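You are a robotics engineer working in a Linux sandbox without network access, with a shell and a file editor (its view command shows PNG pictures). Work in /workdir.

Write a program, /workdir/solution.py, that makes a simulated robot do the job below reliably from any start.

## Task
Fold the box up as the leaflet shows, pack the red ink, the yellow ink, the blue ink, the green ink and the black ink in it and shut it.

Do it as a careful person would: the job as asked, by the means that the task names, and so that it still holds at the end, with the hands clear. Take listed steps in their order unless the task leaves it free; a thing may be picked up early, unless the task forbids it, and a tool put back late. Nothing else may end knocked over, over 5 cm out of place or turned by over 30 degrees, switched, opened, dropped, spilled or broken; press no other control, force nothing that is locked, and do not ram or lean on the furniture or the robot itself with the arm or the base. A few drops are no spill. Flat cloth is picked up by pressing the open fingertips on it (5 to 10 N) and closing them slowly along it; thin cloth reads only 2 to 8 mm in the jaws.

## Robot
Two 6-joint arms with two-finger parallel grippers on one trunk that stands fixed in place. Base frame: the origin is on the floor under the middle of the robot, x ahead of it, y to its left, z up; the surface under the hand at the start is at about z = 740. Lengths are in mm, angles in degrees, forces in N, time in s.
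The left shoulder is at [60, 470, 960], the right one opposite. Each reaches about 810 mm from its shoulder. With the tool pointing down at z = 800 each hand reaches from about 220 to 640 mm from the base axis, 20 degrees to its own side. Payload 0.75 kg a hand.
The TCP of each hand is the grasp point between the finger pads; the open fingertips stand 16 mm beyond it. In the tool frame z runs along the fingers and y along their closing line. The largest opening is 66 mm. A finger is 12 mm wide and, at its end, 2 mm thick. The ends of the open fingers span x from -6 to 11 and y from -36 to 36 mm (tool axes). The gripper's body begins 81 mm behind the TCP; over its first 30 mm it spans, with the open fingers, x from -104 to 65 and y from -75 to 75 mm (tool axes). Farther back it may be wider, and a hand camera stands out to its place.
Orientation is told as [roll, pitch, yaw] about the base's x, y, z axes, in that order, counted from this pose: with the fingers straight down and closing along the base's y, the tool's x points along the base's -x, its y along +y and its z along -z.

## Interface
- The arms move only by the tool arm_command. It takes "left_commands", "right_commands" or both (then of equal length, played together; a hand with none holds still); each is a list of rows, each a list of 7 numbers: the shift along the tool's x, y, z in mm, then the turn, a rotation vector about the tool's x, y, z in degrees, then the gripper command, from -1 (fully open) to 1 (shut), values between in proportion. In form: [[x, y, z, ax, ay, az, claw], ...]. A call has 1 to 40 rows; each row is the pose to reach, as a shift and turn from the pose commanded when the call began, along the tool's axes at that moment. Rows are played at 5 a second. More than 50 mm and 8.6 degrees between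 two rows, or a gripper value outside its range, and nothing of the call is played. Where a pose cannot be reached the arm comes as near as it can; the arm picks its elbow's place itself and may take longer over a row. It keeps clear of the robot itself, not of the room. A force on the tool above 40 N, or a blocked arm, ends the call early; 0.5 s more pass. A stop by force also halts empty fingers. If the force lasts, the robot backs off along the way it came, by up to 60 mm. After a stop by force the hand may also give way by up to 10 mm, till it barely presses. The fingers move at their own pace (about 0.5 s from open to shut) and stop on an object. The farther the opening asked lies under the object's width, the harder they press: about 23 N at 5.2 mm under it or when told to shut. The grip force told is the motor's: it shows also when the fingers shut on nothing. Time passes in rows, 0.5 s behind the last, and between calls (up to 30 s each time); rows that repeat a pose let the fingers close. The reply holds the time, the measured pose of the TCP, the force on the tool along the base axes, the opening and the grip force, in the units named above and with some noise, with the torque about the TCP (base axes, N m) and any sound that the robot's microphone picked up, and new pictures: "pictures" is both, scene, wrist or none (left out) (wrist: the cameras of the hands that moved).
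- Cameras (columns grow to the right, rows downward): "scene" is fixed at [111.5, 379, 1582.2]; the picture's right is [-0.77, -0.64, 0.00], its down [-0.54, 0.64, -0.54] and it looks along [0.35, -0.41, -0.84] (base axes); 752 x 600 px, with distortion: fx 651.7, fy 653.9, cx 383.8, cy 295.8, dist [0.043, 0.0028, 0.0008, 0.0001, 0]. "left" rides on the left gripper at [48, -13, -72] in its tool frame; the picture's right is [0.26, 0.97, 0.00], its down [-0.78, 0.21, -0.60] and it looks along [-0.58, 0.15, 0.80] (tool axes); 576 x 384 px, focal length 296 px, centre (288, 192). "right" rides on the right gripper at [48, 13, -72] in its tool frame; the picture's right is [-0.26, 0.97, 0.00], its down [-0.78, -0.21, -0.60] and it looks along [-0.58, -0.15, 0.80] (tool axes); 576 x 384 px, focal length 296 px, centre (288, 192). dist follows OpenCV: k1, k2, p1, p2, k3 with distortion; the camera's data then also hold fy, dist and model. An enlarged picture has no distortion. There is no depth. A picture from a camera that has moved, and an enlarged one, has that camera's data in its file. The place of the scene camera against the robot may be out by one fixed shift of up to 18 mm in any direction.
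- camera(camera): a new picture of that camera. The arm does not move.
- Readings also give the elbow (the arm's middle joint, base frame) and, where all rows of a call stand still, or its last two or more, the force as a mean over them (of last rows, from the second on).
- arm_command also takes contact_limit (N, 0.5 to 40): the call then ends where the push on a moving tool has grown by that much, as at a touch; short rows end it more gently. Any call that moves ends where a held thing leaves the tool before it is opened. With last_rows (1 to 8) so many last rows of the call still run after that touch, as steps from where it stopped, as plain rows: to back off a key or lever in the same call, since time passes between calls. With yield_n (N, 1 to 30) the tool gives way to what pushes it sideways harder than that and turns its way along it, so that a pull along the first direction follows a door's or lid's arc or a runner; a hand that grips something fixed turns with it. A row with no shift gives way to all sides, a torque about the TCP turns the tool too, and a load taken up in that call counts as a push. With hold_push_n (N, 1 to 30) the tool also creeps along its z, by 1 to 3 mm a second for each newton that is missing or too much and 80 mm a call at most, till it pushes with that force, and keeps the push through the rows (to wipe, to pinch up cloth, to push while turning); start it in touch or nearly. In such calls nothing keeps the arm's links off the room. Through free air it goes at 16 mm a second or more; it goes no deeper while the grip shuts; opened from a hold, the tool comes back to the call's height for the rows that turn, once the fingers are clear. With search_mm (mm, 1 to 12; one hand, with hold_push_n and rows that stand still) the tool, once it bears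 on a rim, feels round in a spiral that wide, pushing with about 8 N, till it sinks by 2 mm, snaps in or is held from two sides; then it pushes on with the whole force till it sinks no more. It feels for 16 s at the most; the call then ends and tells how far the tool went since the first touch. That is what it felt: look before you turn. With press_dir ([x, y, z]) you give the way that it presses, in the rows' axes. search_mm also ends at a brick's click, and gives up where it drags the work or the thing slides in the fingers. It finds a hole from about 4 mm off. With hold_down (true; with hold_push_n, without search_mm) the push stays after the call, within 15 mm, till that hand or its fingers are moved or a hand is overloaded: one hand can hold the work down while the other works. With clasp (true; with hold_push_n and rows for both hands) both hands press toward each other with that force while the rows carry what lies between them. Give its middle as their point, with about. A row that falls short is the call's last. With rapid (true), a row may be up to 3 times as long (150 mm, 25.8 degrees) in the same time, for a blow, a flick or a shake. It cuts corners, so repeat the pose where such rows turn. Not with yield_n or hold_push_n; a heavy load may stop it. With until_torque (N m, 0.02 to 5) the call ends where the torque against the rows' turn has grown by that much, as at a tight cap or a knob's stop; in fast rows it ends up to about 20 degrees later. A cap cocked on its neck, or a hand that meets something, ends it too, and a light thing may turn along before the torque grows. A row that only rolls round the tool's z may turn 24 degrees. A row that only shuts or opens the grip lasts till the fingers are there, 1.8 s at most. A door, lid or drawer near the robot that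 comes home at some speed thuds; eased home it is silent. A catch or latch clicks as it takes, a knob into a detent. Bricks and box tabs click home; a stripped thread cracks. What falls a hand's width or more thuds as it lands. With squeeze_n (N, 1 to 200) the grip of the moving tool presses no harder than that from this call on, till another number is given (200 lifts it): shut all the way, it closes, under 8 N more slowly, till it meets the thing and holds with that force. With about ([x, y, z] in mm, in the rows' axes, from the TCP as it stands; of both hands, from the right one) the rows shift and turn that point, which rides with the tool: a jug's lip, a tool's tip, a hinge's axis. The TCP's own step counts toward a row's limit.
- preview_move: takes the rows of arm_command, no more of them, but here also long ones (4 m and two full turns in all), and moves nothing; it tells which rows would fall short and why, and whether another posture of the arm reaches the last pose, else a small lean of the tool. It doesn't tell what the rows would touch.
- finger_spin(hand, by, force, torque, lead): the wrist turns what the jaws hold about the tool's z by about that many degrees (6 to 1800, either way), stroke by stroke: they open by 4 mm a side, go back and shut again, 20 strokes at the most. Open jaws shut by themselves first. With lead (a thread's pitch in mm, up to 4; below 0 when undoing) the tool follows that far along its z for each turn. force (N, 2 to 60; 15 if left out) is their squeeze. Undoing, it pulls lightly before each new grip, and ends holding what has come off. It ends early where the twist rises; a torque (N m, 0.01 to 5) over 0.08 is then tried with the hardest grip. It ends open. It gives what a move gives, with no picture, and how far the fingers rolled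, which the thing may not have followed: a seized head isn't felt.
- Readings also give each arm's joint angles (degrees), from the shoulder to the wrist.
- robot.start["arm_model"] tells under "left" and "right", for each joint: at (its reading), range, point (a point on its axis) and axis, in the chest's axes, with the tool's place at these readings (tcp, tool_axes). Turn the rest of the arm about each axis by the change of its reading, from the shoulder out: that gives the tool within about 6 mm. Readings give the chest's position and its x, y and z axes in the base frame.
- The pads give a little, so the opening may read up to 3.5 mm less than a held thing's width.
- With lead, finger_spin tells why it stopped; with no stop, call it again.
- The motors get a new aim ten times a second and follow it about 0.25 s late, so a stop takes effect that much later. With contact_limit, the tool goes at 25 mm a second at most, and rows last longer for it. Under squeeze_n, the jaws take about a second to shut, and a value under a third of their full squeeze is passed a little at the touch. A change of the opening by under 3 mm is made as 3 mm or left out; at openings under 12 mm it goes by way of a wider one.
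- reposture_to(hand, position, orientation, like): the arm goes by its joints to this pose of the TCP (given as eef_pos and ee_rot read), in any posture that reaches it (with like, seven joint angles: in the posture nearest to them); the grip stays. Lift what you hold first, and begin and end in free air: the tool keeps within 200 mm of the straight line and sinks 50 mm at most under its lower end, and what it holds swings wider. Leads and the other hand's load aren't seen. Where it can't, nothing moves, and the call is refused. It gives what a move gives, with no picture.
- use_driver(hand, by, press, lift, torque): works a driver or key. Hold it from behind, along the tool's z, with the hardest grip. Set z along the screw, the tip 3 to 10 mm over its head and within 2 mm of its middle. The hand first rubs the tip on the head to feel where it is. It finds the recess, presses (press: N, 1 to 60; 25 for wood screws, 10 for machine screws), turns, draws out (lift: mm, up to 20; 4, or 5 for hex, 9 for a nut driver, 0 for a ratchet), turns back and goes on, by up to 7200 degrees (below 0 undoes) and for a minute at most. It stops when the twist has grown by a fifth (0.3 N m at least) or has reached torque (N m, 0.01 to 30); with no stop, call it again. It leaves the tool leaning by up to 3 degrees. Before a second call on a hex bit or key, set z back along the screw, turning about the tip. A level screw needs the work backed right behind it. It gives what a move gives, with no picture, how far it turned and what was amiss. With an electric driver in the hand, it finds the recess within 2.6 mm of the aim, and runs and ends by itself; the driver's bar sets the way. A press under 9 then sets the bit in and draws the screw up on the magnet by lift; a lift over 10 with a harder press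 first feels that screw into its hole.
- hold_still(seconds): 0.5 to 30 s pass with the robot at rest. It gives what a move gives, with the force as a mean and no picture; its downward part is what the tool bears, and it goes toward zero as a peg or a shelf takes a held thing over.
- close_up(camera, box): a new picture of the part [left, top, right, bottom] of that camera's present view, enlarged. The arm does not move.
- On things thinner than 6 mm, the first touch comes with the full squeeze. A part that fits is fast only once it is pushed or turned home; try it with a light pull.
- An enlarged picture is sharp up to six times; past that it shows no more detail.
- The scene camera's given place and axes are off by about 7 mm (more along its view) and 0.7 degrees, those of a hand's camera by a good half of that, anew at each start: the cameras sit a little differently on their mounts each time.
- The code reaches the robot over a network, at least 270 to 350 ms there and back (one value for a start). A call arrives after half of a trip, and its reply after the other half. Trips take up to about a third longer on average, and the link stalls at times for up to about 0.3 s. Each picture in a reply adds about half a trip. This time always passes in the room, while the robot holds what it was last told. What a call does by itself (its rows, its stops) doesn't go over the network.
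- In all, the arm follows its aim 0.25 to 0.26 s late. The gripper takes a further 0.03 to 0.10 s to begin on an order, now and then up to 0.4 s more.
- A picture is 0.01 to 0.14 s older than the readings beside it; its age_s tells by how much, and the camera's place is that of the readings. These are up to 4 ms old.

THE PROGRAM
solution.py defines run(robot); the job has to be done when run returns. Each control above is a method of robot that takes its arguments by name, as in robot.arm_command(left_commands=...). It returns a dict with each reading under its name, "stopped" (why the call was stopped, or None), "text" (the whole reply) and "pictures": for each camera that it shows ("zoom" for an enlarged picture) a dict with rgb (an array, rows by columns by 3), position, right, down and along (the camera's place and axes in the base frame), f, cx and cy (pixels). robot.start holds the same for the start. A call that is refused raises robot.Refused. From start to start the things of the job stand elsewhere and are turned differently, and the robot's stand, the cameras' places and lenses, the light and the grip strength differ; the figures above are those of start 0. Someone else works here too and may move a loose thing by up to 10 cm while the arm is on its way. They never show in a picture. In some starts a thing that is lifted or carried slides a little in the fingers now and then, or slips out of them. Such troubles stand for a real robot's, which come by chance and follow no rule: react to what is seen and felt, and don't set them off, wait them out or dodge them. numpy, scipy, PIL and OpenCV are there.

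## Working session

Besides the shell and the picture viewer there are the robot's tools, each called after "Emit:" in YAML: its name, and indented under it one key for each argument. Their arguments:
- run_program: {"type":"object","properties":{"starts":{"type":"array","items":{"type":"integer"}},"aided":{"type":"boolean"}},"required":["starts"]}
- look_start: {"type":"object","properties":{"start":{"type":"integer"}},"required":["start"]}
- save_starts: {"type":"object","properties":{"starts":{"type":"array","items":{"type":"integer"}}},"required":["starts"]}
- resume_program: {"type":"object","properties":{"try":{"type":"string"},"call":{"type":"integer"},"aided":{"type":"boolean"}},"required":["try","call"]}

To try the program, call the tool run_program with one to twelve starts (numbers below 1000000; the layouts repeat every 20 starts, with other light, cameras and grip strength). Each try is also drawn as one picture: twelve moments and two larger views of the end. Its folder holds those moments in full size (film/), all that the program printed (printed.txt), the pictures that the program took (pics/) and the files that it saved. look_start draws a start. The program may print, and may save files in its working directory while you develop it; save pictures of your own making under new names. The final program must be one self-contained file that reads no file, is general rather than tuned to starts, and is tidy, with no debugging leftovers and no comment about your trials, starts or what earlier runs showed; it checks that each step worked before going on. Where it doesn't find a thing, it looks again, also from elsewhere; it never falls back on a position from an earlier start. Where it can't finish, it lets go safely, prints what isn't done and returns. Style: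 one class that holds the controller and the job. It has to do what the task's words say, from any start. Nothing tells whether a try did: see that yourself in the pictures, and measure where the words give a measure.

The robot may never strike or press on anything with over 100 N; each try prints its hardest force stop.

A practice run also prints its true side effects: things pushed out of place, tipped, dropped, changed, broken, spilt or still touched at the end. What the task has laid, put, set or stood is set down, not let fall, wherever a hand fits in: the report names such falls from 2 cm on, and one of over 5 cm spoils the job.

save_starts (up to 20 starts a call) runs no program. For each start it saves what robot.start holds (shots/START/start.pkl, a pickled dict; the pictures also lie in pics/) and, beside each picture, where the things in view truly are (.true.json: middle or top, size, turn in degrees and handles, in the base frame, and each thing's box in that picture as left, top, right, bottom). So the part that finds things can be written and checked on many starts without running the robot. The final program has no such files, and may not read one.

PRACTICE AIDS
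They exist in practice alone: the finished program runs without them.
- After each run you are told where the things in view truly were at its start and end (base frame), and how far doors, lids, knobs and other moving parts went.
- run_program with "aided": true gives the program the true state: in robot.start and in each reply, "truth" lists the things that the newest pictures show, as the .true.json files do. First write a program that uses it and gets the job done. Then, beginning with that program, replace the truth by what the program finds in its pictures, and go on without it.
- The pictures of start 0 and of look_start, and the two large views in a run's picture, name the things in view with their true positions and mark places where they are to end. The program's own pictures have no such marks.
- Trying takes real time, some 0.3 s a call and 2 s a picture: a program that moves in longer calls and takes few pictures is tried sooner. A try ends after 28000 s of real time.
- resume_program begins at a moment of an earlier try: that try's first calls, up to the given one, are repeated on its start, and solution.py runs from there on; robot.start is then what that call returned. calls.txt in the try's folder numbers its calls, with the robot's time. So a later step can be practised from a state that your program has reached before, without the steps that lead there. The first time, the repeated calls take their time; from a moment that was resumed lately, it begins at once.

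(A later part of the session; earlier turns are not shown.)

```bash
cd /workdir/dev; ls -la . parts; cat parts/00_head.py parts/05_blank.py
```

```text
.:
total 152
drwxr-xr-x 3 agent agent  4096 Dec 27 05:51 .
drwxr-xr-x 7 agent agent  4096 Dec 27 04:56 ..
-rw-r--r-- 1 agent agent  1514 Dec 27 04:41 an.py
-rw-r--r-- 1 agent agent  1515 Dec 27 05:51 build.py
-rw-r--r-- 1 agent agent 33057 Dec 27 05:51 core.py
-rw-r--r-- 1 agent agent   823 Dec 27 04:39 e1.py
-rw-r--r-- 1 agent agent  1099 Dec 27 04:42 e2.py
-rw-r--r-- 1 agent agent  4555 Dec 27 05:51 geom.py
-rw-r--r-- 1 agent agent  4137 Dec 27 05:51 harness.py
-rw-r--r-- 1 agent agent  4141 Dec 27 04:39 lib0.py
-rw-r--r-- 1 agent agent  1913 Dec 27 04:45 model.py
-rw-r--r-- 1 agent agent  1719 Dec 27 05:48 o1.py
-rw-r--r-- 1 agent agent  2672 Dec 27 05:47 opt.py
drwxr-xr-x 2 agent agent  4096 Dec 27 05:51 parts
-rw-r--r-- 1 agent agent   758 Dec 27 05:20 sag.py
-rw-r--r-- 1 agent agent   804 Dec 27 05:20 sag2.py
-rw-r--r-- 1 agent agent  1649 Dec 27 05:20 sag3.py
-rw-r--r-- 1 agent agent  1406 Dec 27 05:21 sag4.py
-rw-r--r-- 1 agent agent  1012 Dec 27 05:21 sag5.py
-rw-r--r-- 1 agent agent  1057 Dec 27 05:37 top.py
-rw-r--r-- 1 agent agent  2058 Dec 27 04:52 x1.py
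-rw-r--r-- 1 agent agent  1669 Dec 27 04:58 x2.py
-rw-r--r-- 1 agent agent  2075 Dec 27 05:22 x3.py
-rw-r--r-- 1 agent agent  1001 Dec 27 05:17 x4.py
-rw-r--r-- 1 agent agent  1158 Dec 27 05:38 x5.py
-rw-r--r-- 1 agent agent   980 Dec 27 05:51 x6.py
-rw-r--r-- 1 agent agent   337 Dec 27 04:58 xl.py

parts:
total 48
drwxr-xr-x 2 agent agent  4096 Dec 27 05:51 .
drwxr-xr-x 3 agent agent  4096 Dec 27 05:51 ..
-rw-r--r-- 1 agent agent  3879 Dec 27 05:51 00_head.py
-rw-r--r-- 1 agent agent  3430 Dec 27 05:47 05_blank.py
-rw-r--r-- 1 agent agent 10195 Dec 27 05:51 10_arm.py
-rw-r--r-- 1 agent agent  2292 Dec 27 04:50 20_cam.py
-rw-r--r-- 1 agent agent  6465 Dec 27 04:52 30_calib.py
-rw-r--r-- 1 agent agent  6796 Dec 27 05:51 60_fold.py
"""Folds a roll-end mailer box from its flat blank, packs five ink pots in it and shuts it."""
from collections import namedtuple

import cv2
import numpy as np
from scipy.ndimage import gaussian_filter, map_coordinates
from scipy.optimize import least_squares
from scipy.spatial.transform import Rotation

HANDS = ("left", "right")
UP = np.array([0.0, 0.0, 1.0])

# Arm: link lengths (mm), joint limits and the lag that friction causes in each joint (degrees).
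UPPER_ARM = np.array([59.55, 0.0, 300.0])
FOREARM = 300.0
WRIST_TO_TCP = 199.7
JOINT_LOW = np.array([-170.0, -100.0, 16.0, -171.0, -101.0, -171.0])
JOINT_HIGH = np.array([170.0, 68.0, 174.0, 171.0, 122.0, 171.0])
JOINT_SIGN = {"left": np.array([-1, 1, 1, -1, 1, -1]), "right": np.ones(6)}
JOINT_LAG = np.array([0.13, 0.44, 0.3, 0.14, 0.27, 0.13])
JOINT_STIFFNESS = np.array([200.0, 240.0, 300.0, 150.0, 200.0, 20.0])
FINGERTIP = 16.0
FULL_OPEN = 66.0
CARD = 3.0
SETTING_TIME = 7.0

# A pose of the fingertips, with the opening to have there and the force to push with.
Waypoint = namedtuple("Waypoint", "pose opening force", defaults=(None, (0.0, 0.0, 0.0)))


def unit(v):
    v = np.asarray(v, float)
    return v / np.linalg.norm(v)


def turn(axis, degrees):
    """Rotation matrix about an axis (0, 1, 2 or a vector)."""
    x, y, z = np.eye(3)[axis] if np.isscalar(axis) else unit(axis)
    cross = np.array([[0, -z, y], [z, 0, -x], [-y, x, 0]])
    a = np.radians(degrees)
    return np.eye(3) + np.sin(a) * cross + (1 - np.cos(a)) * cross @ cross


def pose(rotation=None, position=(0, 0, 0)):
    m = np.eye(4)
    if rotation is not None:
        m[:3, :3] = rotation
    m[:3, 3] = position
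    return m


def shift(x=0.0, y=0.0, z=0.0):
    return pose(None, (x, y, z))


def small_pose(v):
    """Pose from a shift (mm) and a rotation vector (degrees)."""
    return pose(Rotation.from_rotvec(v[3:6], degrees=True).as_matrix(), v[:3])


def hinge(point, axis, degrees):
    r = turn(axis, degrees)
    return pose(r, np.asarray(point) - r @ point)


def inverse(m):
    return pose(m[:3, :3].T, -m[:3, :3].T @ m[:3, 3])


def apply(m, points):
    return np.asarray(points, float) @ m[:3, :3].T + m[:3, 3]


def rotation_vector(r):
    return Rotation.from_matrix(r[:3, :3]).as_rotvec(degrees=True)


def blend(a, b, s):
    r = Rotation.from_rotvec(s * rotation_vector(inverse(a) @ b), degrees=True).as_matrix()
    return pose(a[:3, :3] @ r, a[:3, 3] + s * (b[:3, 3] - a[:3, 3]))


def aim(position, along, closing):
    """Hand pose from the fingertips' place, the way they point and their closing line."""
    z = unit(along)
    y = unit(np.asarray(closing, float) - z * (z @ closing))
    return pose(np.column_stack([np.cross(y, z), y, z]), position)


def heading(azimuth, dip):
    """Unit vector at an azimuth, pointing down by dip degrees."""
    a, d = np.radians([azimuth, dip])
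    return np.array([np.cos(a) * np.cos(d), np.sin(a) * np.cos(d), -np.sin(d)])


def facing(azimuth, dip, roll=0.0):
    """Hand attitude with the fingers along a heading; without roll they close along a level line."""
    return aim([0, 0, 0], heading(azimuth, dip), heading(azimuth + 90, 0)) @ pose(turn(2, roll))


def scooping(way, lean, tilt, finger, twist=0.0):
    """Hand pose with one open fingertip at the origin, its inner face turned against `way` and up by `lean`."""
    inward = -turn(2, twist) @ [*way, 0.0]
    face = turn(np.cross(inward, UP), lean) @ inward
    along = turn(face, tilt) @ turn(np.cross(inward, UP), lean) @ -UP
    return aim([0, 0, 0], along, face * finger) @ shift(y=finger * FULL_OPEN / 2)


def yaw_of(m):
    return np.degrees(np.arctan2(m[1, 0], m[0, 0]))


def wrap(degrees):
    return (degrees + 180.0) % 360.0 - 180.0


class GiveUp(Exception):
    """A step cannot be finished."""


class OutOfReach(GiveUp):
    """A planned pose lies outside the arm's range."""


# The blank, lying flat. Origin: under the middle of its floor; y runs from the front to the lid.
HALF_OUTLINE = np.array([
    (0, -173.2), (33, -173.2), (34.8, -176.2), (66.3, -176.2), (68, -173.2), (86, -173.2), (89, -126.4), (89, -120.8),
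    (93, -120.8), (93, -75.5), (92, -71.5), (92, -69), (95, -69), (95, -128.7), (127.8, -128.7), (138, -109), (138, -69),
    (139.8, -69), (139.8, 69), (138, 69), (138, 104.5), (128, 124.3), (95, 124.3), (95, 69), (91.5, 69), (91.5, 120.9),
    (87.6, 120.9), (87.6, 127), (95, 128.5), (105.5, 136), (117, 150.5), (127.3, 171), (127.3, 232), (87.6, 247),
    (87.6, 254.5), (82.5, 254.5), (70.7, 293.9)])
OUTLINE = np.vstack([HALF_OUTLINE, (HALF_OUTLINE * [-1, 1])[:0:-1]])
SLOTS = [np.array([(a, -63.6), (b, -63.6), (b, -68.2), (a, -68.2)]) for a, b in ((32, 69), (-69, -32))]


def edge_points(polygons, spacing, shortest=8.0):
    """Points along the polygons' sides, on the card's upper face, and the outward normals there."""
    points, normals = [], []
    for polygon in polygons:
        for a, b in zip(polygon, np.roll(polygon, -1, 0)):
            length = np.linalg.norm(b - a)
            if length >= shortest:
                way = (b - a) / length
                for s in np.linspace(2.5, length - 2.5, max(2, int(length / spacing))):
                    points.append([*(a + way * s), CARD])
                    normals.append([way[1], -way[0], 0.0])
    return np.array(points), np.array(normals)


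def mirrored(half):
    return np.vstack([half, (np.array(half) * [-1, 1])[::-1]])


def side_panels(name, s):
    flip = lambda points: (np.array(points, float) * [s, 1])[::s]
    return {
        f"{name} side": ("floor", (91.5 * s, 0), (s, 0), flip([(91.5, -69), (139.8, -69), (139.8, 69), (91.5, 69)])),
        f"{name} front ear": (f"{name} side", (116 * s, -68), (0, -1), flip([(95, -68), (95, -128.7), (127.8, -128.7), (138, -109), (138, -68)])),
        f"{name} back ear": (f"{name} side", (116 * s, 68), (0, 1), flip([(95, 68), (138, 68), (138, 104.5), (128, 124.3), (95, 124.3)])),
        f"{name} wing": ("lid", (86.7 * s, 200), (s, 0), flip([(86.7, 127), (95, 128.5), (105.5, 136), (117, 150.5), (127.3, 171), (127.3, 232), (86.7, 247)])),
    }


# Each panel: its parent, a point on its crease, the way it extends from there, and its outline.
PANELS = {
    "floor": (None, (0, 0), (1, 0), mirrored([(91.5, -71.5), (91.5, 71.5)])),
    "front wall": ("floor", (0, -71.5), (0, -1), mirrored([(93, -119.6), (93, -71.5)])),
    "wall top": ("front wall", (0, -119.6), (0, -1), mirrored([(89, -126.4), (89, -119.6)])),
    "inner wall": ("wall top", (0, -126.4), (0, -1), mirrored([(33, -173.2), (34.8, -176.2), (66.3, -176.2), (68, -173.2), (86, -173.2), (89, -126.4)])),
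    "back wall": ("floor", (0, 71.5), (0, 1), mirrored([(91.5, 71.5), (91.5, 119.5)])),
    "lid": ("back wall", (0, 119.5), (0, 1), mirrored([(86.7, 119.5), (86.7, 253)])),
    "flap": ("lid", (0, 253), (0, 1), mirrored([(82.9, 253), (70.7, 293.9)])),
    **side_panels("near", 1), **side_panels("far", -1)}


def panel_poses(angles):
    """Where each panel lies in the box's frame, for the creases' angles (0 where none is given)."""
    poses = {"floor": np.eye(4)}
    for name, (parent, point, way, _) in PANELS.items():
        if parent:
            poses[name] = poses[parent] @ hinge([*point, CARD / 2], np.cross([*way, 0], UP), angles.get(name, 0.0))
    return poses
```

```bash
cd /workdir/dev; cat parts/10_arm.py parts/20_cam.py
```

```text
class InkBoxPacker:
    """The controller of both arms and the job."""

    def __init__(self, robot):
        self.robot = robot
        self.reading = robot.start
        chest = np.array(robot.start["chest position"])
        self.shoulder = {h: chest + robot.start["arm_model"][h]["point"][1] for h in HANDS}
        self.offset = {h: np.zeros(6) for h in HANDS}
        self.tool = {h: shift(2.3, 0, FINGERTIP) for h in HANDS}
        self.mount = {h: inverse(self.read_tcp(h)) @ self.camera_pose(robot.start["pictures"][h]) for h in HANDS}
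        self.command = {h: self.read_tcp(h) for h in HANDS}
        self.goal = {h: self.read_joints(h) for h in HANDS}
        self.lead = {h: np.zeros(6) for h in HANDS}
        self.force = {h: np.zeros(3) for h in HANDS}
        self.opening = {h: FULL_OPEN for h in HANDS}
        self.scene = {k: v for k, v in robot.start["pictures"]["scene"].items() if k != "rgb"}
        self.scene_pose = self.camera_pose(self.scene)
        self.box = None

    # ---------------------------------------------------------------- kinematics

    def read_tcp(self, hand):
        r = Rotation.from_euler("xyz", self.reading[hand + "_ee_rot"], degrees=True).as_matrix()
        return pose(r @ np.diag([-1.0, 1.0, -1.0]), self.reading[hand + "_eef_pos"])

    def read_joints(self, hand):
        coarse = np.array(self.reading[hand + "_joint angles"])[[0, 1, 3, 4, 5, 6]] * JOINT_SIGN[hand]
        fine = self.solve_joints(hand, self.read_tcp(hand), coarse)
        return fine if fine is not None and np.abs(fine - coarse).max() < 0.5 else coarse

    def links(self, hand, q):
        """Elbow, wrist and the pose of the TCP for the joint angles q."""
        r = turn(2, q[0]) @ turn(1, q[1])
        elbow = self.shoulder[hand] + r @ UPPER_ARM
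        r = r @ turn(1, q[2])
        wrist = elbow + FOREARM * r[:, 2]
        r = r @ turn(2, q[3]) @ turn(1, q[4]) @ turn(2, q[5])
        return elbow, wrist, pose(r, wrist + WRIST_TO_TCP * r[:, 2])

    def solve_joints(self, hand, tcp, near):
        """The joint angles nearest to `near` that give this TCP pose, or None."""
        w = tcp[:3, 3] - WRIST_TO_TCP * tcp[:3, 2] - self.shoulder[hand]
        span, upper = np.linalg.norm(w), np.linalg.norm(UPPER_ARM)
        if not 60.0 < span < upper + FOREARM:
            return None
        waist = np.degrees(np.arctan2(w[1], w[0]))
        lean = np.arctan2(np.hypot(w[0], w[1]), w[2])
        first = lean - np.arccos((upper**2 + span**2 - FOREARM**2) / (2 * upper * span))
        second = np.degrees(lean + np.arccos((FOREARM**2 + span**2 - upper**2) / (2 * FOREARM * span)))
        first = np.degrees(first - np.arctan2(UPPER_ARM[0], UPPER_ARM[2]))
        r = (turn(2, waist) @ turn(1, second)).T @ tcp[:3, :3]
        wrist = np.degrees([np.arctan2(r[1, 2], r[0, 2]), np.arccos(np.clip(r[2, 2], -1, 1)),
                            np.arctan2(r[2, 1], -r[2, 0])])
        options = [near[3:] + wrap(o - near[3:]) for o in (wrist, wrist * [1, -1, 1] + [180, 0, 180])]
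        return np.r_[waist, first, second - first, min(options, key=lambda o: np.abs(o - near[3:]).sum())]

    def hand_at(self, hand, q):
        """True pose of the point between the fingertips for the joint readings q."""
        return self.links(hand, q + self.offset[hand])[2] @ self.tool[hand]

    def joints_for(self, hand, target, near):
        q = self.solve_joints(hand, target @ inverse(self.tool[hand]), near + self.offset[hand])
        if q is not None:
            q = q - self.offset[hand]
            if np.all(q > JOINT_LOW) and np.all(q < JOINT_HIGH):
                return q
        raise OutOfReach(f"the {hand} hand cannot reach {np.round(target[:3, 3])}")

    def where(self, hand):
        return self.hand_at(hand, self.read_joints(hand))

    def target(self, hand):
        return self.hand_at(hand, self.goal[hand])

    def give(self, hand, q):
        """How far the joints sag under the arm's weight, and how far friction makes them lag (degrees)."""
        elbow, wrist, tcp = self.links(hand, q)
        outward = heading(q[0], 0.0)
        load = outward @ (elbow - self.shoulder[hand] + 0.62 * (wrist - elbow) + 0.1 * (tcp[:3, 3] - wrist)) / 1000.0
        return np.array([0, 0.19 + 3.14 * load, 0.34, 0, 0.07, 0]), JOINT_LAG + [0, 1.87 * max(load, 0.0), 0, 0, 0, 0]

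    def strain(self, hand, q, force):
        """How far the joints' aims must lie beyond q for the fingertips to push with this force."""
        elbow, wrist, _ = self.links(hand, q)
        r, axes = np.eye(3), []
        for axis, angle in zip((2, 1, 1, 2, 1, 2), q):
            axes.append(r[:, axis])
            r = r @ turn(axis, angle)
        levers = (self.hand_at(hand, q)[:3, 3] - np.array([self.shoulder[hand]] * 2 + [elbow] + [wrist] * 3)) / 1000.0
        return np.degrees((np.cross(axes, levers) @ force) / JOINT_STIFFNESS)

    # ---------------------------------------------------------------- motion

    def plan(self, hand, waypoints, step):
        """Rows of (joint angles, opening, force) along straight lines through the waypoints."""
        q, opening, force = self.goal[hand], self.opening[hand], self.force[hand]
        here, rows = self.hand_at(hand, q), []
        for point in waypoints:
            point = point if isinstance(point, Waypoint) else Waypoint(point)
            wider = 0.0 if point.opening is None else point.opening - opening
            harder = np.asarray(point.force, float) - force
            way = inverse(here) @ point.pose
            count = int(np.ceil(max(np.linalg.norm(way[:3, 3]) / step, np.linalg.norm(rotation_vector(way)) / min(5.5, 0.5 * step),
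                                    np.linalg.norm(harder) / 6.0, 0.5)))
            for s in np.arange(1, count + 1) / count:
                q = self.joints_for(hand, blend(here, point.pose, s), q)
                rows.append((q, opening + s * wider, force + s * harder))
            here, (_, opening, force) = point.pose, rows[-1]
        return rows

    def plan_swing(self, hand, target, opening=None):
        """Rows straight through joint space to the target, for long moves in free air."""
        start, end, count = self.goal[hand], self.posture(hand, target), 1
        while True:
            qs = [start + (end - start) * i / count for i in range(count + 1)]
            tcps = [self.links(hand, q)[2] for q in qs]
            ways = [inverse(a) @ b for a, b in zip(tcps, tcps[1:])]
            excess = max(max(np.linalg.norm(w[:3, 3]) / 28.0, np.linalg.norm(rotation_vector(w)) / 6.0) for w in ways)
            excess = max(excess, np.abs(end - start).max() / count / 10.0)
            if excess <= 1.0:
                return [(q, self.opening[hand] if opening is None else opening, np.zeros(3)) for q in qs[1:]]
            count = max(count + 1, int(count * excess))

    def posture(self, hand, target):
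        """Joint angles for a pose, with the wrist bent downward."""
        q = self.solve_joints(hand, target @ inverse(self.tool[hand]), np.array([0, 0, 0, 0, 90.0, 0]))
        if q is None:
            raise OutOfReach(f"the {hand} hand cannot reach {np.round(target[:3, 3])}")
        if q[4] < 0:
            q[3:] = wrap(q[3:] * [1, -1, 1] + [180, 0, 180])
        return self.joints_for(hand, target, q)

    def play(self, plans, **options):
        """Plays planned rows, with each joint aimed ahead by its sag, lag and strain. False if the call was stopped."""
        count = max(len(rows) for rows in plans.values())
        plans = {h: rows + rows[-1:] * (count - len(rows)) for h, rows in plans.items()}
        for first in range(0, count, 40):
            commands = {}
            for hand, rows in plans.items():
                origin, commands[hand + "_commands"] = inverse(self.command[hand]), []
                for q, opening, force in rows[first:first + 40]:
                    sag, lag = self.give(hand, q)
                    aimed = q + self.strain(hand, q, force)
                    change = aimed - self.goal[hand] - self.strain(hand, self.goal[hand], self.force[hand])
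                    self.lead[hand] = np.clip(self.lead[hand] + 3.0 * change, -lag, lag)
                    self.goal[hand], self.opening[hand], self.force[hand] = q, opening, force
                    self.command[hand] = self.links(hand, aimed + self.lead[hand] - sag)[2]
                    row = origin @ self.command[hand]
                    claw = float(np.clip(1.0 - 2.0 * opening / FULL_OPEN, -1.0, 1.0))
                    commands[hand + "_commands"].append([*map(float, row[:3, 3]), *map(float, rotation_vector(row)), claw])
            self.reading = self.robot.arm_command(**commands, **options)
            if self.reading["stopped"] or "short by" in self.reading["text"]:
                for hand in plans:
                    self.command[hand], self.goal[hand] = self.read_tcp(hand), self.read_joints(hand)
                    self.lead[hand], self.force[hand] = np.zeros(6), np.zeros(3)
                return False
        return True

    def move(self, hand, *waypoints, step=24.0, **options):
        return self.play({hand: self.plan(hand, waypoints, step)}, **options)

    def swing(self, hand, target, opening=None):
        return self.play({hand: self.plan_swing(hand, target, opening)})

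    def grip(self, hand, opening, rows=3, **options):
        return self.play({hand: [(self.goal[hand], opening, self.force[hand])] * rows}, **options)

    def wait(self, seconds):
        self.reading = self.robot.hold_still(seconds=seconds)

    def anchor(self, hand):
        """Sends the arm to its goal as an absolute pose, so that the pose which rows count from is known."""
        q = self.goal[hand] - self.give(hand, self.goal[hand])[0]
        self.command[hand], self.lead[hand] = self.links(hand, q)[2], np.zeros(6)
        angles = Rotation.from_matrix(self.command[hand][:3, :3] @ np.diag([-1.0, 1.0, -1.0])).as_euler("xyz", degrees=True)
        self.reading = self.robot.reposture_to(hand=hand, position=self.command[hand][:3, 3].tolist(), orientation=angles.tolist(),
                                               like=np.insert(q * JOINT_SIGN[hand], 2, 0.0).tolist())

    # ---------------------------------------------------------------- cameras

    @staticmethod
    def camera_pose(picture):
        u, _, v = np.linalg.svd(np.column_stack([picture["right"], picture["down"], picture["along"]]))
        return pose(u @ v, picture["position"])

    @staticmethod
    def project(view, points, camera=None):
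        """Pixels and depths of points in a view."""
        p = apply(inverse(view["pose"] if camera is None else camera), points)
        depth = np.maximum(p[..., 2], 1.0)
        x, y = p[..., 0] / depth, p[..., 1] / depth
        if "dist" in view:
            k1, k2, p1, p2, k3 = view["dist"]
            r = np.minimum(x * x + y * y, 1.0)
            scale = 1 + r * (k1 + r * (k2 + r * k3))
            x, y = x * scale + 2 * p1 * x * y + p2 * (r + 2 * x * x), y * scale + p1 * (r + 2 * y * y) + 2 * p2 * x * y
        return np.stack([view["cx"] + view["f"] * x, view["cy"] + view.get("fy", view["f"]) * y], -1), p[..., 2]

    @staticmethod
    def sample(image, pixels, order=1):
        return map_coordinates(image, [pixels[..., 1] - 0.5, pixels[..., 0] - 0.5], order=order, mode="nearest")

    def hand_view(self, hand):
        """A picture from a hand at rest, with the camera's calibrated pose."""
        self.reading = self.robot.hold_still(seconds=0.5)
        reply = self.robot.camera(camera=hand)
        if hand + "_eef_pos" in reply:
            self.reading = reply
        q = self.read_joints(hand)
        return dict(reply["pictures"][hand], hand=hand, joints=q, opening=self.reading[hand + "_opening"],
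                    pose=self.links(hand, q + self.offset[hand])[2] @ self.mount[hand])

    def scene_view(self, points=None):
        """The scene camera's picture, enlarged to the given points if there are any."""
        if points is None:
            return dict(self.robot.camera(camera="scene")["pictures"]["scene"], pose=self.scene_pose)
        pixels, _ = self.project(self.scene, points, self.scene_pose)
        low = np.clip(pixels.min(0), 0, [700, 550]).astype(int)
        high = np.clip(pixels.max(0), low + 50, [752, 600]).astype(int)
        reply = self.robot.close_up(camera="scene", box=[*map(int, low), *map(int, high)])
        return dict(reply["pictures"]["zoom"], pose=self.scene_pose)
```

```bash
cd /workdir/dev; cat parts/30_calib.py parts/60_fold.py; cat build.py; cat x6.py
```

```text
    # ---------------------------------------------------------------- calibration on the flat blank

    @staticmethod
    def prepare(view):
        """Adds the channels that edge searches use to a view."""
        smooth = gaussian_filter(view["rgb"].astype(np.float32), (0.7, 0.7, 0))
        view["red"] = smooth[..., 0]
        view["warmth"] = 300.0 * np.log((smooth[..., 0] + 10) / (smooth[..., 1] + 10))
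        dark = cv2.morphologyEx((view["rgb"].max(2) < 62).astype(np.uint8), cv2.MORPH_OPEN, np.ones((9, 9)))
        view["dark"] = cv2.dilate(dark, np.ones((7, 7)))
        return view

    def in_picture(self, view, pixels, depth):
        rows, columns = view["rgb"].shape[:2]
        return (depth > 20) & np.all((pixels > 3) & (pixels < [columns - 3, rows - 3]), -1)

    def match_outline(self, view, camera, box, reach):
        """Finds the blank's edges within `reach` pixels of where they are expected."""
        points, normals = edge_points([OUTLINE] + SLOTS, 5.0)
        pixels, depth = self.project(view, apply(box, points), camera)
        along = self.project(view, apply(box, points + np.cross(UP, normals)), camera)[0] - pixels
        out = along[:, ::-1] * [-1, 1] / np.maximum(np.linalg.norm(along, axis=1, keepdims=True), 1e-6)
        steps = np.arange(-reach, reach + 0.1, 0.25)
        probes = pixels[:, None] + out[:, None] * steps[:, None]
        image = view["red"] if reach < 6 else view["warmth"]
        drop = self.sample(image, probes - 0.7 * out[:, None]) - self.sample(image, probes + 0.7 * out[:, None])
        drop[self.sample(view["dark"], probes, 0) > 0] = 0
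        best = drop.argmax(1)
        seen = self.in_picture(view, pixels, depth) & (self.sample(view["dark"], pixels, 0) == 0)
        found = seen & (drop.max(1) > 8) & (best > 0) & (best < len(steps) - 1)
        return points[found], (pixels + out * steps[best][:, None])[found], out[found], seen.sum()

    def edge_errors(self, view, camera, box, match):
        points, pixels, out, _ = match
        return ((self.project(view, apply(box, points), camera)[0] - pixels) * out).sum(1)

    def fit_camera(self, view, box, search=0.0):
        """The camera pose at which the flat blank looks as in the view, and the share of its edges that agree."""
        camera = view["pose"]
        if search:
            points, normals = edge_points([OUTLINE], 8.0, 20.0)
            inner, outer = apply(box, points - 7 * normals), apply(box, points + 7 * normals)
            warmth = gaussian_filter(view["warmth"], 3.0)

            def contrast(trial):
                (a, depth), (b, _) = self.project(view, inner, trial), self.project(view, outer, trial)
                ok = self.in_picture(view, a, depth) & self.in_picture(view, b, depth)
                ok &= (self.sample(view["dark"], a, 0) == 0) & (self.sample(view["dark"], b, 0) == 0)
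                return np.clip(self.sample(warmth, a[ok]) - self.sample(warmth, b[ok]), -80, 80).sum()

            grid = np.arange(-search, search + 0.1, 2.0)
            camera = max((camera @ small_pose([0, 0, 0, a, b, c]) for a in grid for b in grid for c in grid[::2]), key=contrast)
        for reach in (16, 12, 8, 8, 5, 3, 2):
            match = self.match_outline(view, camera, box, reach)
            fit = least_squares(lambda x: np.r_[self.edge_errors(view, camera @ small_pose(x), box, match), x / [10, 10, 10, 3, 3, 3]],
                                np.zeros(6), loss="cauchy", f_scale=max(0.5, reach / 5))
            camera = camera @ small_pose(fit.x)
        good = np.abs(fit.fun[:-6]) < 1.0
        return camera, tuple(part[good] for part in match[:3]) + (match[3],), good.sum() / max(match[3], 60)

    def fit_fingers(self, hand, views):
        """The camera's pose in the fingertips' frame, from the open fingers' silhouette."""
        image = np.max([v["rgb"] for v in views], axis=(0, 3)).astype(np.float32)
        image = cv2.resize(image, None, fx=4, fy=4, interpolation=cv2.INTER_CUBIC)
        low, high = cv2.erode(image, np.ones((25, 25))), cv2.dilate(image, np.ones((25, 25)))
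        finger = ((image < np.where(high - low > 50, (low + high) / 2, 85)) & (low < 70)).astype(np.uint8)
        distance = (cv2.distanceTransform(1 - finger, cv2.DIST_L2, 0) - cv2.distanceTransform(finger, cv2.DIST_L2, 0)) / 4
        points = []
        for side in (-1, 1):
            for back in np.linspace(1, 20, 10):
                points += [(4.78 + 0.246 * back, side * (35.68 + 0.296 * back), -back),
                           (-4.78 - 0.353 * back, side * (33 + 0.095 * back), -back)]
            points += [(x, side * 33, 0) for x in np.linspace(-3.8, 3.8, 10)]
        camera, x = inverse(self.tool[hand]) @ self.mount[hand], np.zeros(3)
        for scale in (10, 3, 0.5):
            x = least_squares(lambda v: self.sample(distance, 4 * self.project(views[0], points, shift(*v) @ camera)[0]),
                              x, loss="soft_l1", f_scale=scale).x
        return shift(*x) @ camera

    def solve_calibration(self):
        """Joint offsets, camera mounts and the blank's poses that explain all calibration views."""
        count = 1 + max(v["lay"] for v in self.calibration_views)
        lays = self.lays[:count]

        def unpack(x):
            arms = {h: (x[12 * i:12 * i + 6], self.nominal_mount[h] @ small_pose(x[12 * i + 6:12 * i + 12])) for i, h in enumerate(HANDS)}
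            return arms, [lay @ small_pose([p[0], p[1], x[24] + 740.0 - lay[2, 3], 0, 0, p[2]]) for lay, p in zip(lays, x[25:].reshape(-1, 3))]

        def errors(x):
            arms, boxes = unpack(x)
            parts = []
            for view in self.calibration_views:
                offset, mount = arms[view["hand"]]
                camera = self.links(view["hand"], view["joints"] + offset)[2] @ mount
                parts.append(0.15 * self.edge_errors(view, camera, boxes[view["lay"]], view["match"]))
            return np.concatenate(parts + [x / spread])

        spread = np.r_[np.tile([1, 1.5, 1.5, 3, 3, 4, 1, 1, 1, 0.5, 0.5, 0.5], 2), 1.0, np.tile([25, 25, 4], count)]
        fit = least_squares(errors, np.zeros(len(spread)), method="lm")
        arms, self.lays[:count] = unpack(fit.x)
        for hand, (offset, mount) in arms.items():
            self.offset[hand], self.mount[hand] = offset, mount
            self.tool[hand] = mount @ inverse(self.camera_on_tips[hand])
        return np.sqrt(np.mean(fit.fun[:-len(spread)] ** 2)) / 0.15, fit.x

    # ---------------------------------------------------------------- holding and sliding the box

    def at(self, local, opening=None, force=(0.0, 0.0, 0.0)):
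        """A waypoint from a pose and a force in the box's frame."""
        return Waypoint(self.box @ local, opening, self.box[:3, :3] @ force)

    def rise(self, hand, height):
        """The waypoint straight above a hand, at this height over the table."""
        here = self.target(hand)
        return Waypoint(shift(z=max(0.0, self.box[2, 3] + height - here[2, 3])) @ here)

    def travel(self, hand, target, opening=None, height=120.0):
        """Takes a hand up, over and down to a pose."""
        if self.target(hand)[2, 3] < self.box[2, 3] + height - 10:
            self.move(hand, self.rise(hand, height))
        above = shift(z=max(0.0, self.box[2, 3] + height - target[2, 3])) @ target
        self.swing(hand, above, opening)
        if above[2, 3] > target[2, 3] + 1:
            self.move(hand, target)

    def hold(self, hand, spot, attitude, force=20.0):
        """Presses the shut fingertips on a flat part of the box."""
        self.travel(hand, self.box @ shift(*spot, 25) @ attitude, 0.0)
        touch = shift(*spot, CARD + 2) @ attitude
        self.move(hand, self.at(touch), self.at(touch, force=(0, 0, -force)), step=8)

    def let_go(self, hand, height=120.0):
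        self.move(hand, self.target(hand), self.rise(hand, 30), self.rise(hand, height))

    def slide(self, hands, goal):
        """Drags the box to a pose with the hands that hold it down."""
        start = {h: self.where(h)[:3, 3] for h in hands}
        spots = {h: apply(inverse(self.box), start[h]) for h in hands}
        force = {h: self.force[h] for h in hands}
        plans = {}
        for hand in hands:
            here = self.target(hand)
            places = [apply(blend(self.box, goal, s), spots[hand]) for s in np.linspace(0, 1, 9)]
            plans[hand] = [Waypoint(pose(here[:3, :3], [*b[:2], here[2, 3]]), None, force[hand] - 0.4 * force[hand][2] * unit(b - a))
                           for a, b in zip(places, places[1:])]
            plans[hand].append(Waypoint(plans[hand][-1].pose, None, force[hand]))
        self.play({h: self.plan(h, plans[h], 60.0) for h in hands})
        moved = np.mean([self.where(h)[:3, 3] - apply(goal, spots[h]) for h in hands], 0)
        self.box = shift(*moved[:2]) @ goal

    # ---------------------------------------------------------------- folding

    def crease_frame(self, name, station):
        """A frame on a crease: x along the flat panel, z the way it rises; in the box's frame."""
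        parent, point, way, _ = PANELS[name]
        origin = np.where(np.abs(way) > 0, point, station)
        return pose(np.column_stack([[*way, 0], np.cross(UP, [*way, 0]), UP]), [*origin, 0])

    def scoop(self, hand, name, station, width, attitude, top):
        """Pries a flat panel off the table with one finger, bends it past its place and lets the crease set."""
        frame = self.crease_frame(name, station)

        def point(x, z, push=0.0, lift=0.0):
            return self.at(shift(*apply(frame, [x, 0, z])) @ attitude, FULL_OPEN, frame[:3, :3] @ [-push, 0, lift])

        def arc(radius, angle, inward=0.0, onward=0.0):
            c, s = np.cos(np.radians(angle)), np.sin(np.radians(angle))
            return point(radius * c, low + radius * s, inward * c + onward * s, onward * c - inward * s)

        self.travel(hand, point(width + 14, 50).pose, FULL_OPEN)
        self.find_box()
        low = 1.0
        self.move(hand, point(width + 12, 12), point(width + 12, low, lift=-4), step=10)
        self.trace(hand, "down", frame, attitude)
        self.move(hand, point(width - 2, low, 1, -3), point(width - 2, low, 7, -1), step=5)
        self.trace(hand, "in", frame, attitude)
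        rise = np.degrees(np.array([4, 8, 12, 16, 20, 24, 28, 33]) / width)
        self.move(hand, *[arc(width - 2, a, 7, 1) for a in rise], point(width + 12, 40), step=12)
        self.trace(hand, "popped", frame, attitude)
        self.move(hand, point(width + 12, 12), point(width + 12, low, lift=-4), step=10)
        self.move(hand, point(width - 4, low, 1, -3), point(width - 5, low, 5, -1), step=5)
        self.trace(hand, "under", frame, attitude)
        if name == "front wall":
            path = [point(x, z, 4) for x, z in ((width - 9, 12), (width - 17, 25), (63, 39), (40, 42), (20, 40), (0, 38))]
            self.move(hand, *path[:3], step=6)
            self.trace(hand, "third", frame, attitude)
            self.move(hand, *path[3:], step=6)
            away = [point(45, 40), point(75, 70), point(75, 125)]
        else:
            radius = width - 15
            self.move(hand, *[arc(np.interp(a, [0, 50], [width - 6, radius]), a, np.interp(a, [30, 70], [5, 0]), 0.05 * a)
                              for a in np.linspace(7, top, int(top / 7))], step=12)
            away = [arc(radius, a) for a in np.linspace(top, 90, 5)] + [point(25, radius + 4), point(30, 70)]
        self.trace(hand, "top", frame, attitude)
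        self.wait(SETTING_TIME)
        self.trace(hand, "set", frame, attitude)
        self.move(hand, *away, step=14)
        self.trace(hand, "away", frame, attitude)

    def fold_ear(self, side, end, attitude):
        """Sweeps an ear round into the box with the right hand's shut fingers and lets the crease set."""
        def point(x, y, z=24.0):
            return self.at(shift(side * x, end * y, z) @ attitude, 0.0)

        def arc(angle, z=24.0):
            return point(96 - 46 * np.sin(np.radians(angle)), 68 + 46 * np.cos(np.radians(angle)), z)

        self.travel("right", point(126, 112, 70).pose, 0.0, 90)
        self.move("right", point(126, 112), *[arc(a) for a in range(0, 151, 10)], step=12)
        self.trace("right", "ear")
        self.wait(SETTING_TIME)
        self.move("right", *[arc(a) for a in range(135, 59, -15)], arc(55, 90), step=16)
        self.trace("right", "away")

    def roll_front(self):
        """Rolls the inner wall over the ears between the left hand's fingers and pinches its tabs home."""
        def jaws(y, z, lean, opening, force=(0, 0, 0)):
            return self.at(shift(0, y, z) @ scooping((0, -1), lean, 0, -1) @ shift(y=(FULL_OPEN + opening) / 2), opening, force)

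        self.travel("left", jaws(-135, 76, 45, 60).pose, 60.0)
        for w in [(-100, 76, 45, 60), (-75, 85, 45, 60), (-55, 83, 45, 58), (-41, 70, 42, 50), (-35, 54, 30, 44),
                  (-36, 42, 20, 38), (-42, 30, 11, 30), (-54, 21, 3, 18), (-64, 19, 0, 6)]:
            self.move("left", jaws(*w), step=6)
            self.trace("left", str(w))
        self.wait(2)
        self.move("left", jaws(-52, 19, 0, 32), jaws(-52, 90, 0, 32), step=12)
        self.trace("left", "open")
import sys,glob,pickle,os
os.chdir('/workdir/dev')
core=''.join(open(f).read() for f in sorted(glob.glob('parts/*.py')))
open('core.py','w').write(core)
if len(sys.argv)>1 and sys.argv[1]=='final':
    open('../solution.py','w').write(core+open('tail.py').read())
elif len(sys.argv)>1:
    res=None
    if len(sys.argv)>2:
        d=sorted(glob.glob(f'/workdir/runs/{int(sys.argv[2]):03d}_*'))[0]
        if sys.argv[3].isdigit():
            sys.path.insert(0,'.'); import core as C
            n,D,T=pickle.load(open(f'{d}/ck_end.pkl','rb')); L=pickle.load(open(d+'/log.pkl','rb')); n=int(sys.argv[3]); T={}
            for e in L:
                if e['n']<=n:
                    for t in e.get('truth') or []: T[t['name']]=dict(t,n=e['n'])
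                    if 'left_eef_pos' in e: D['reading']={k:v for k,v in e.items() if k not in('pictures','truth')}
                    if 'goal' in e: D.update({k:e[k] for k in('goal','lead','box','opening','command','force','angles') if k in e}); last=e
            if 'command' not in last:
                j=C.InkBoxPacker.__new__(C.InkBoxPacker); j.__dict__.update(D)
                D['command']={h:j.links(h,j.goal[h]+j.lead[h]-j.give(h,j.goal[h])[0])[2] for h in C.HANDS}
            res=pickle.dumps((n,D,T))
        else: res=open(f'{d}/ck_{sys.argv[3]}.pkl','rb').read()
        print('resume',os.path.basename(d),'call',pickle.loads(res)[0])
    open('../solution.py','w').write(core+open('harness.py').read()+f'\nRESUME={res!r}\n'+open(sys.argv[1]).read())
def B(x, y, yaw=180): return pose(turn(2, yaw), [x, y, 740])
def experiment(s):
    s.fix = s.box @ inverse(s.true_box())
    for h in HANDS: s.anchor(h)
    s.tag('drag')
    s.hold('left', (0, -150), facing(95, 55, 90), 10); s.hold('right', (0, 70), facing(225, 70, 0), 10)
    s.slide(HANDS, B(360, -140)); s.trace('left', 'slid')
    s.let_go('right'); s.let_go('left'); s.find_box(); print(s.box[:3, 3], yaw_of(s.box))
    s.tag('far'); s.hold('left', (15, -50), facing(100, 53, 90))
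    s.scoop('right', 'far side', 30, 48.3, scooping((-1, 0), 15, 0, -1), 134)
    s.ck('far')
    s.move('right', s.rise('right', 120)); s.find_box()
    s.tag('slide'); s.slide(['left'], B(425, -140)); s.trace('left', 'slid')
    s.tag('near'); s.scoop('right', 'near side', 52, 48.3, scooping((1, 0), 15, -4, -1, 20), 134)
    s.move('right', s.rise('right', 120)); s.find_box()
    s.tag('slide2'); s.slide(['left'], B(365, -140)); s.trace('left', 'slid'); s.find_box()
    s.ck('sides')
```

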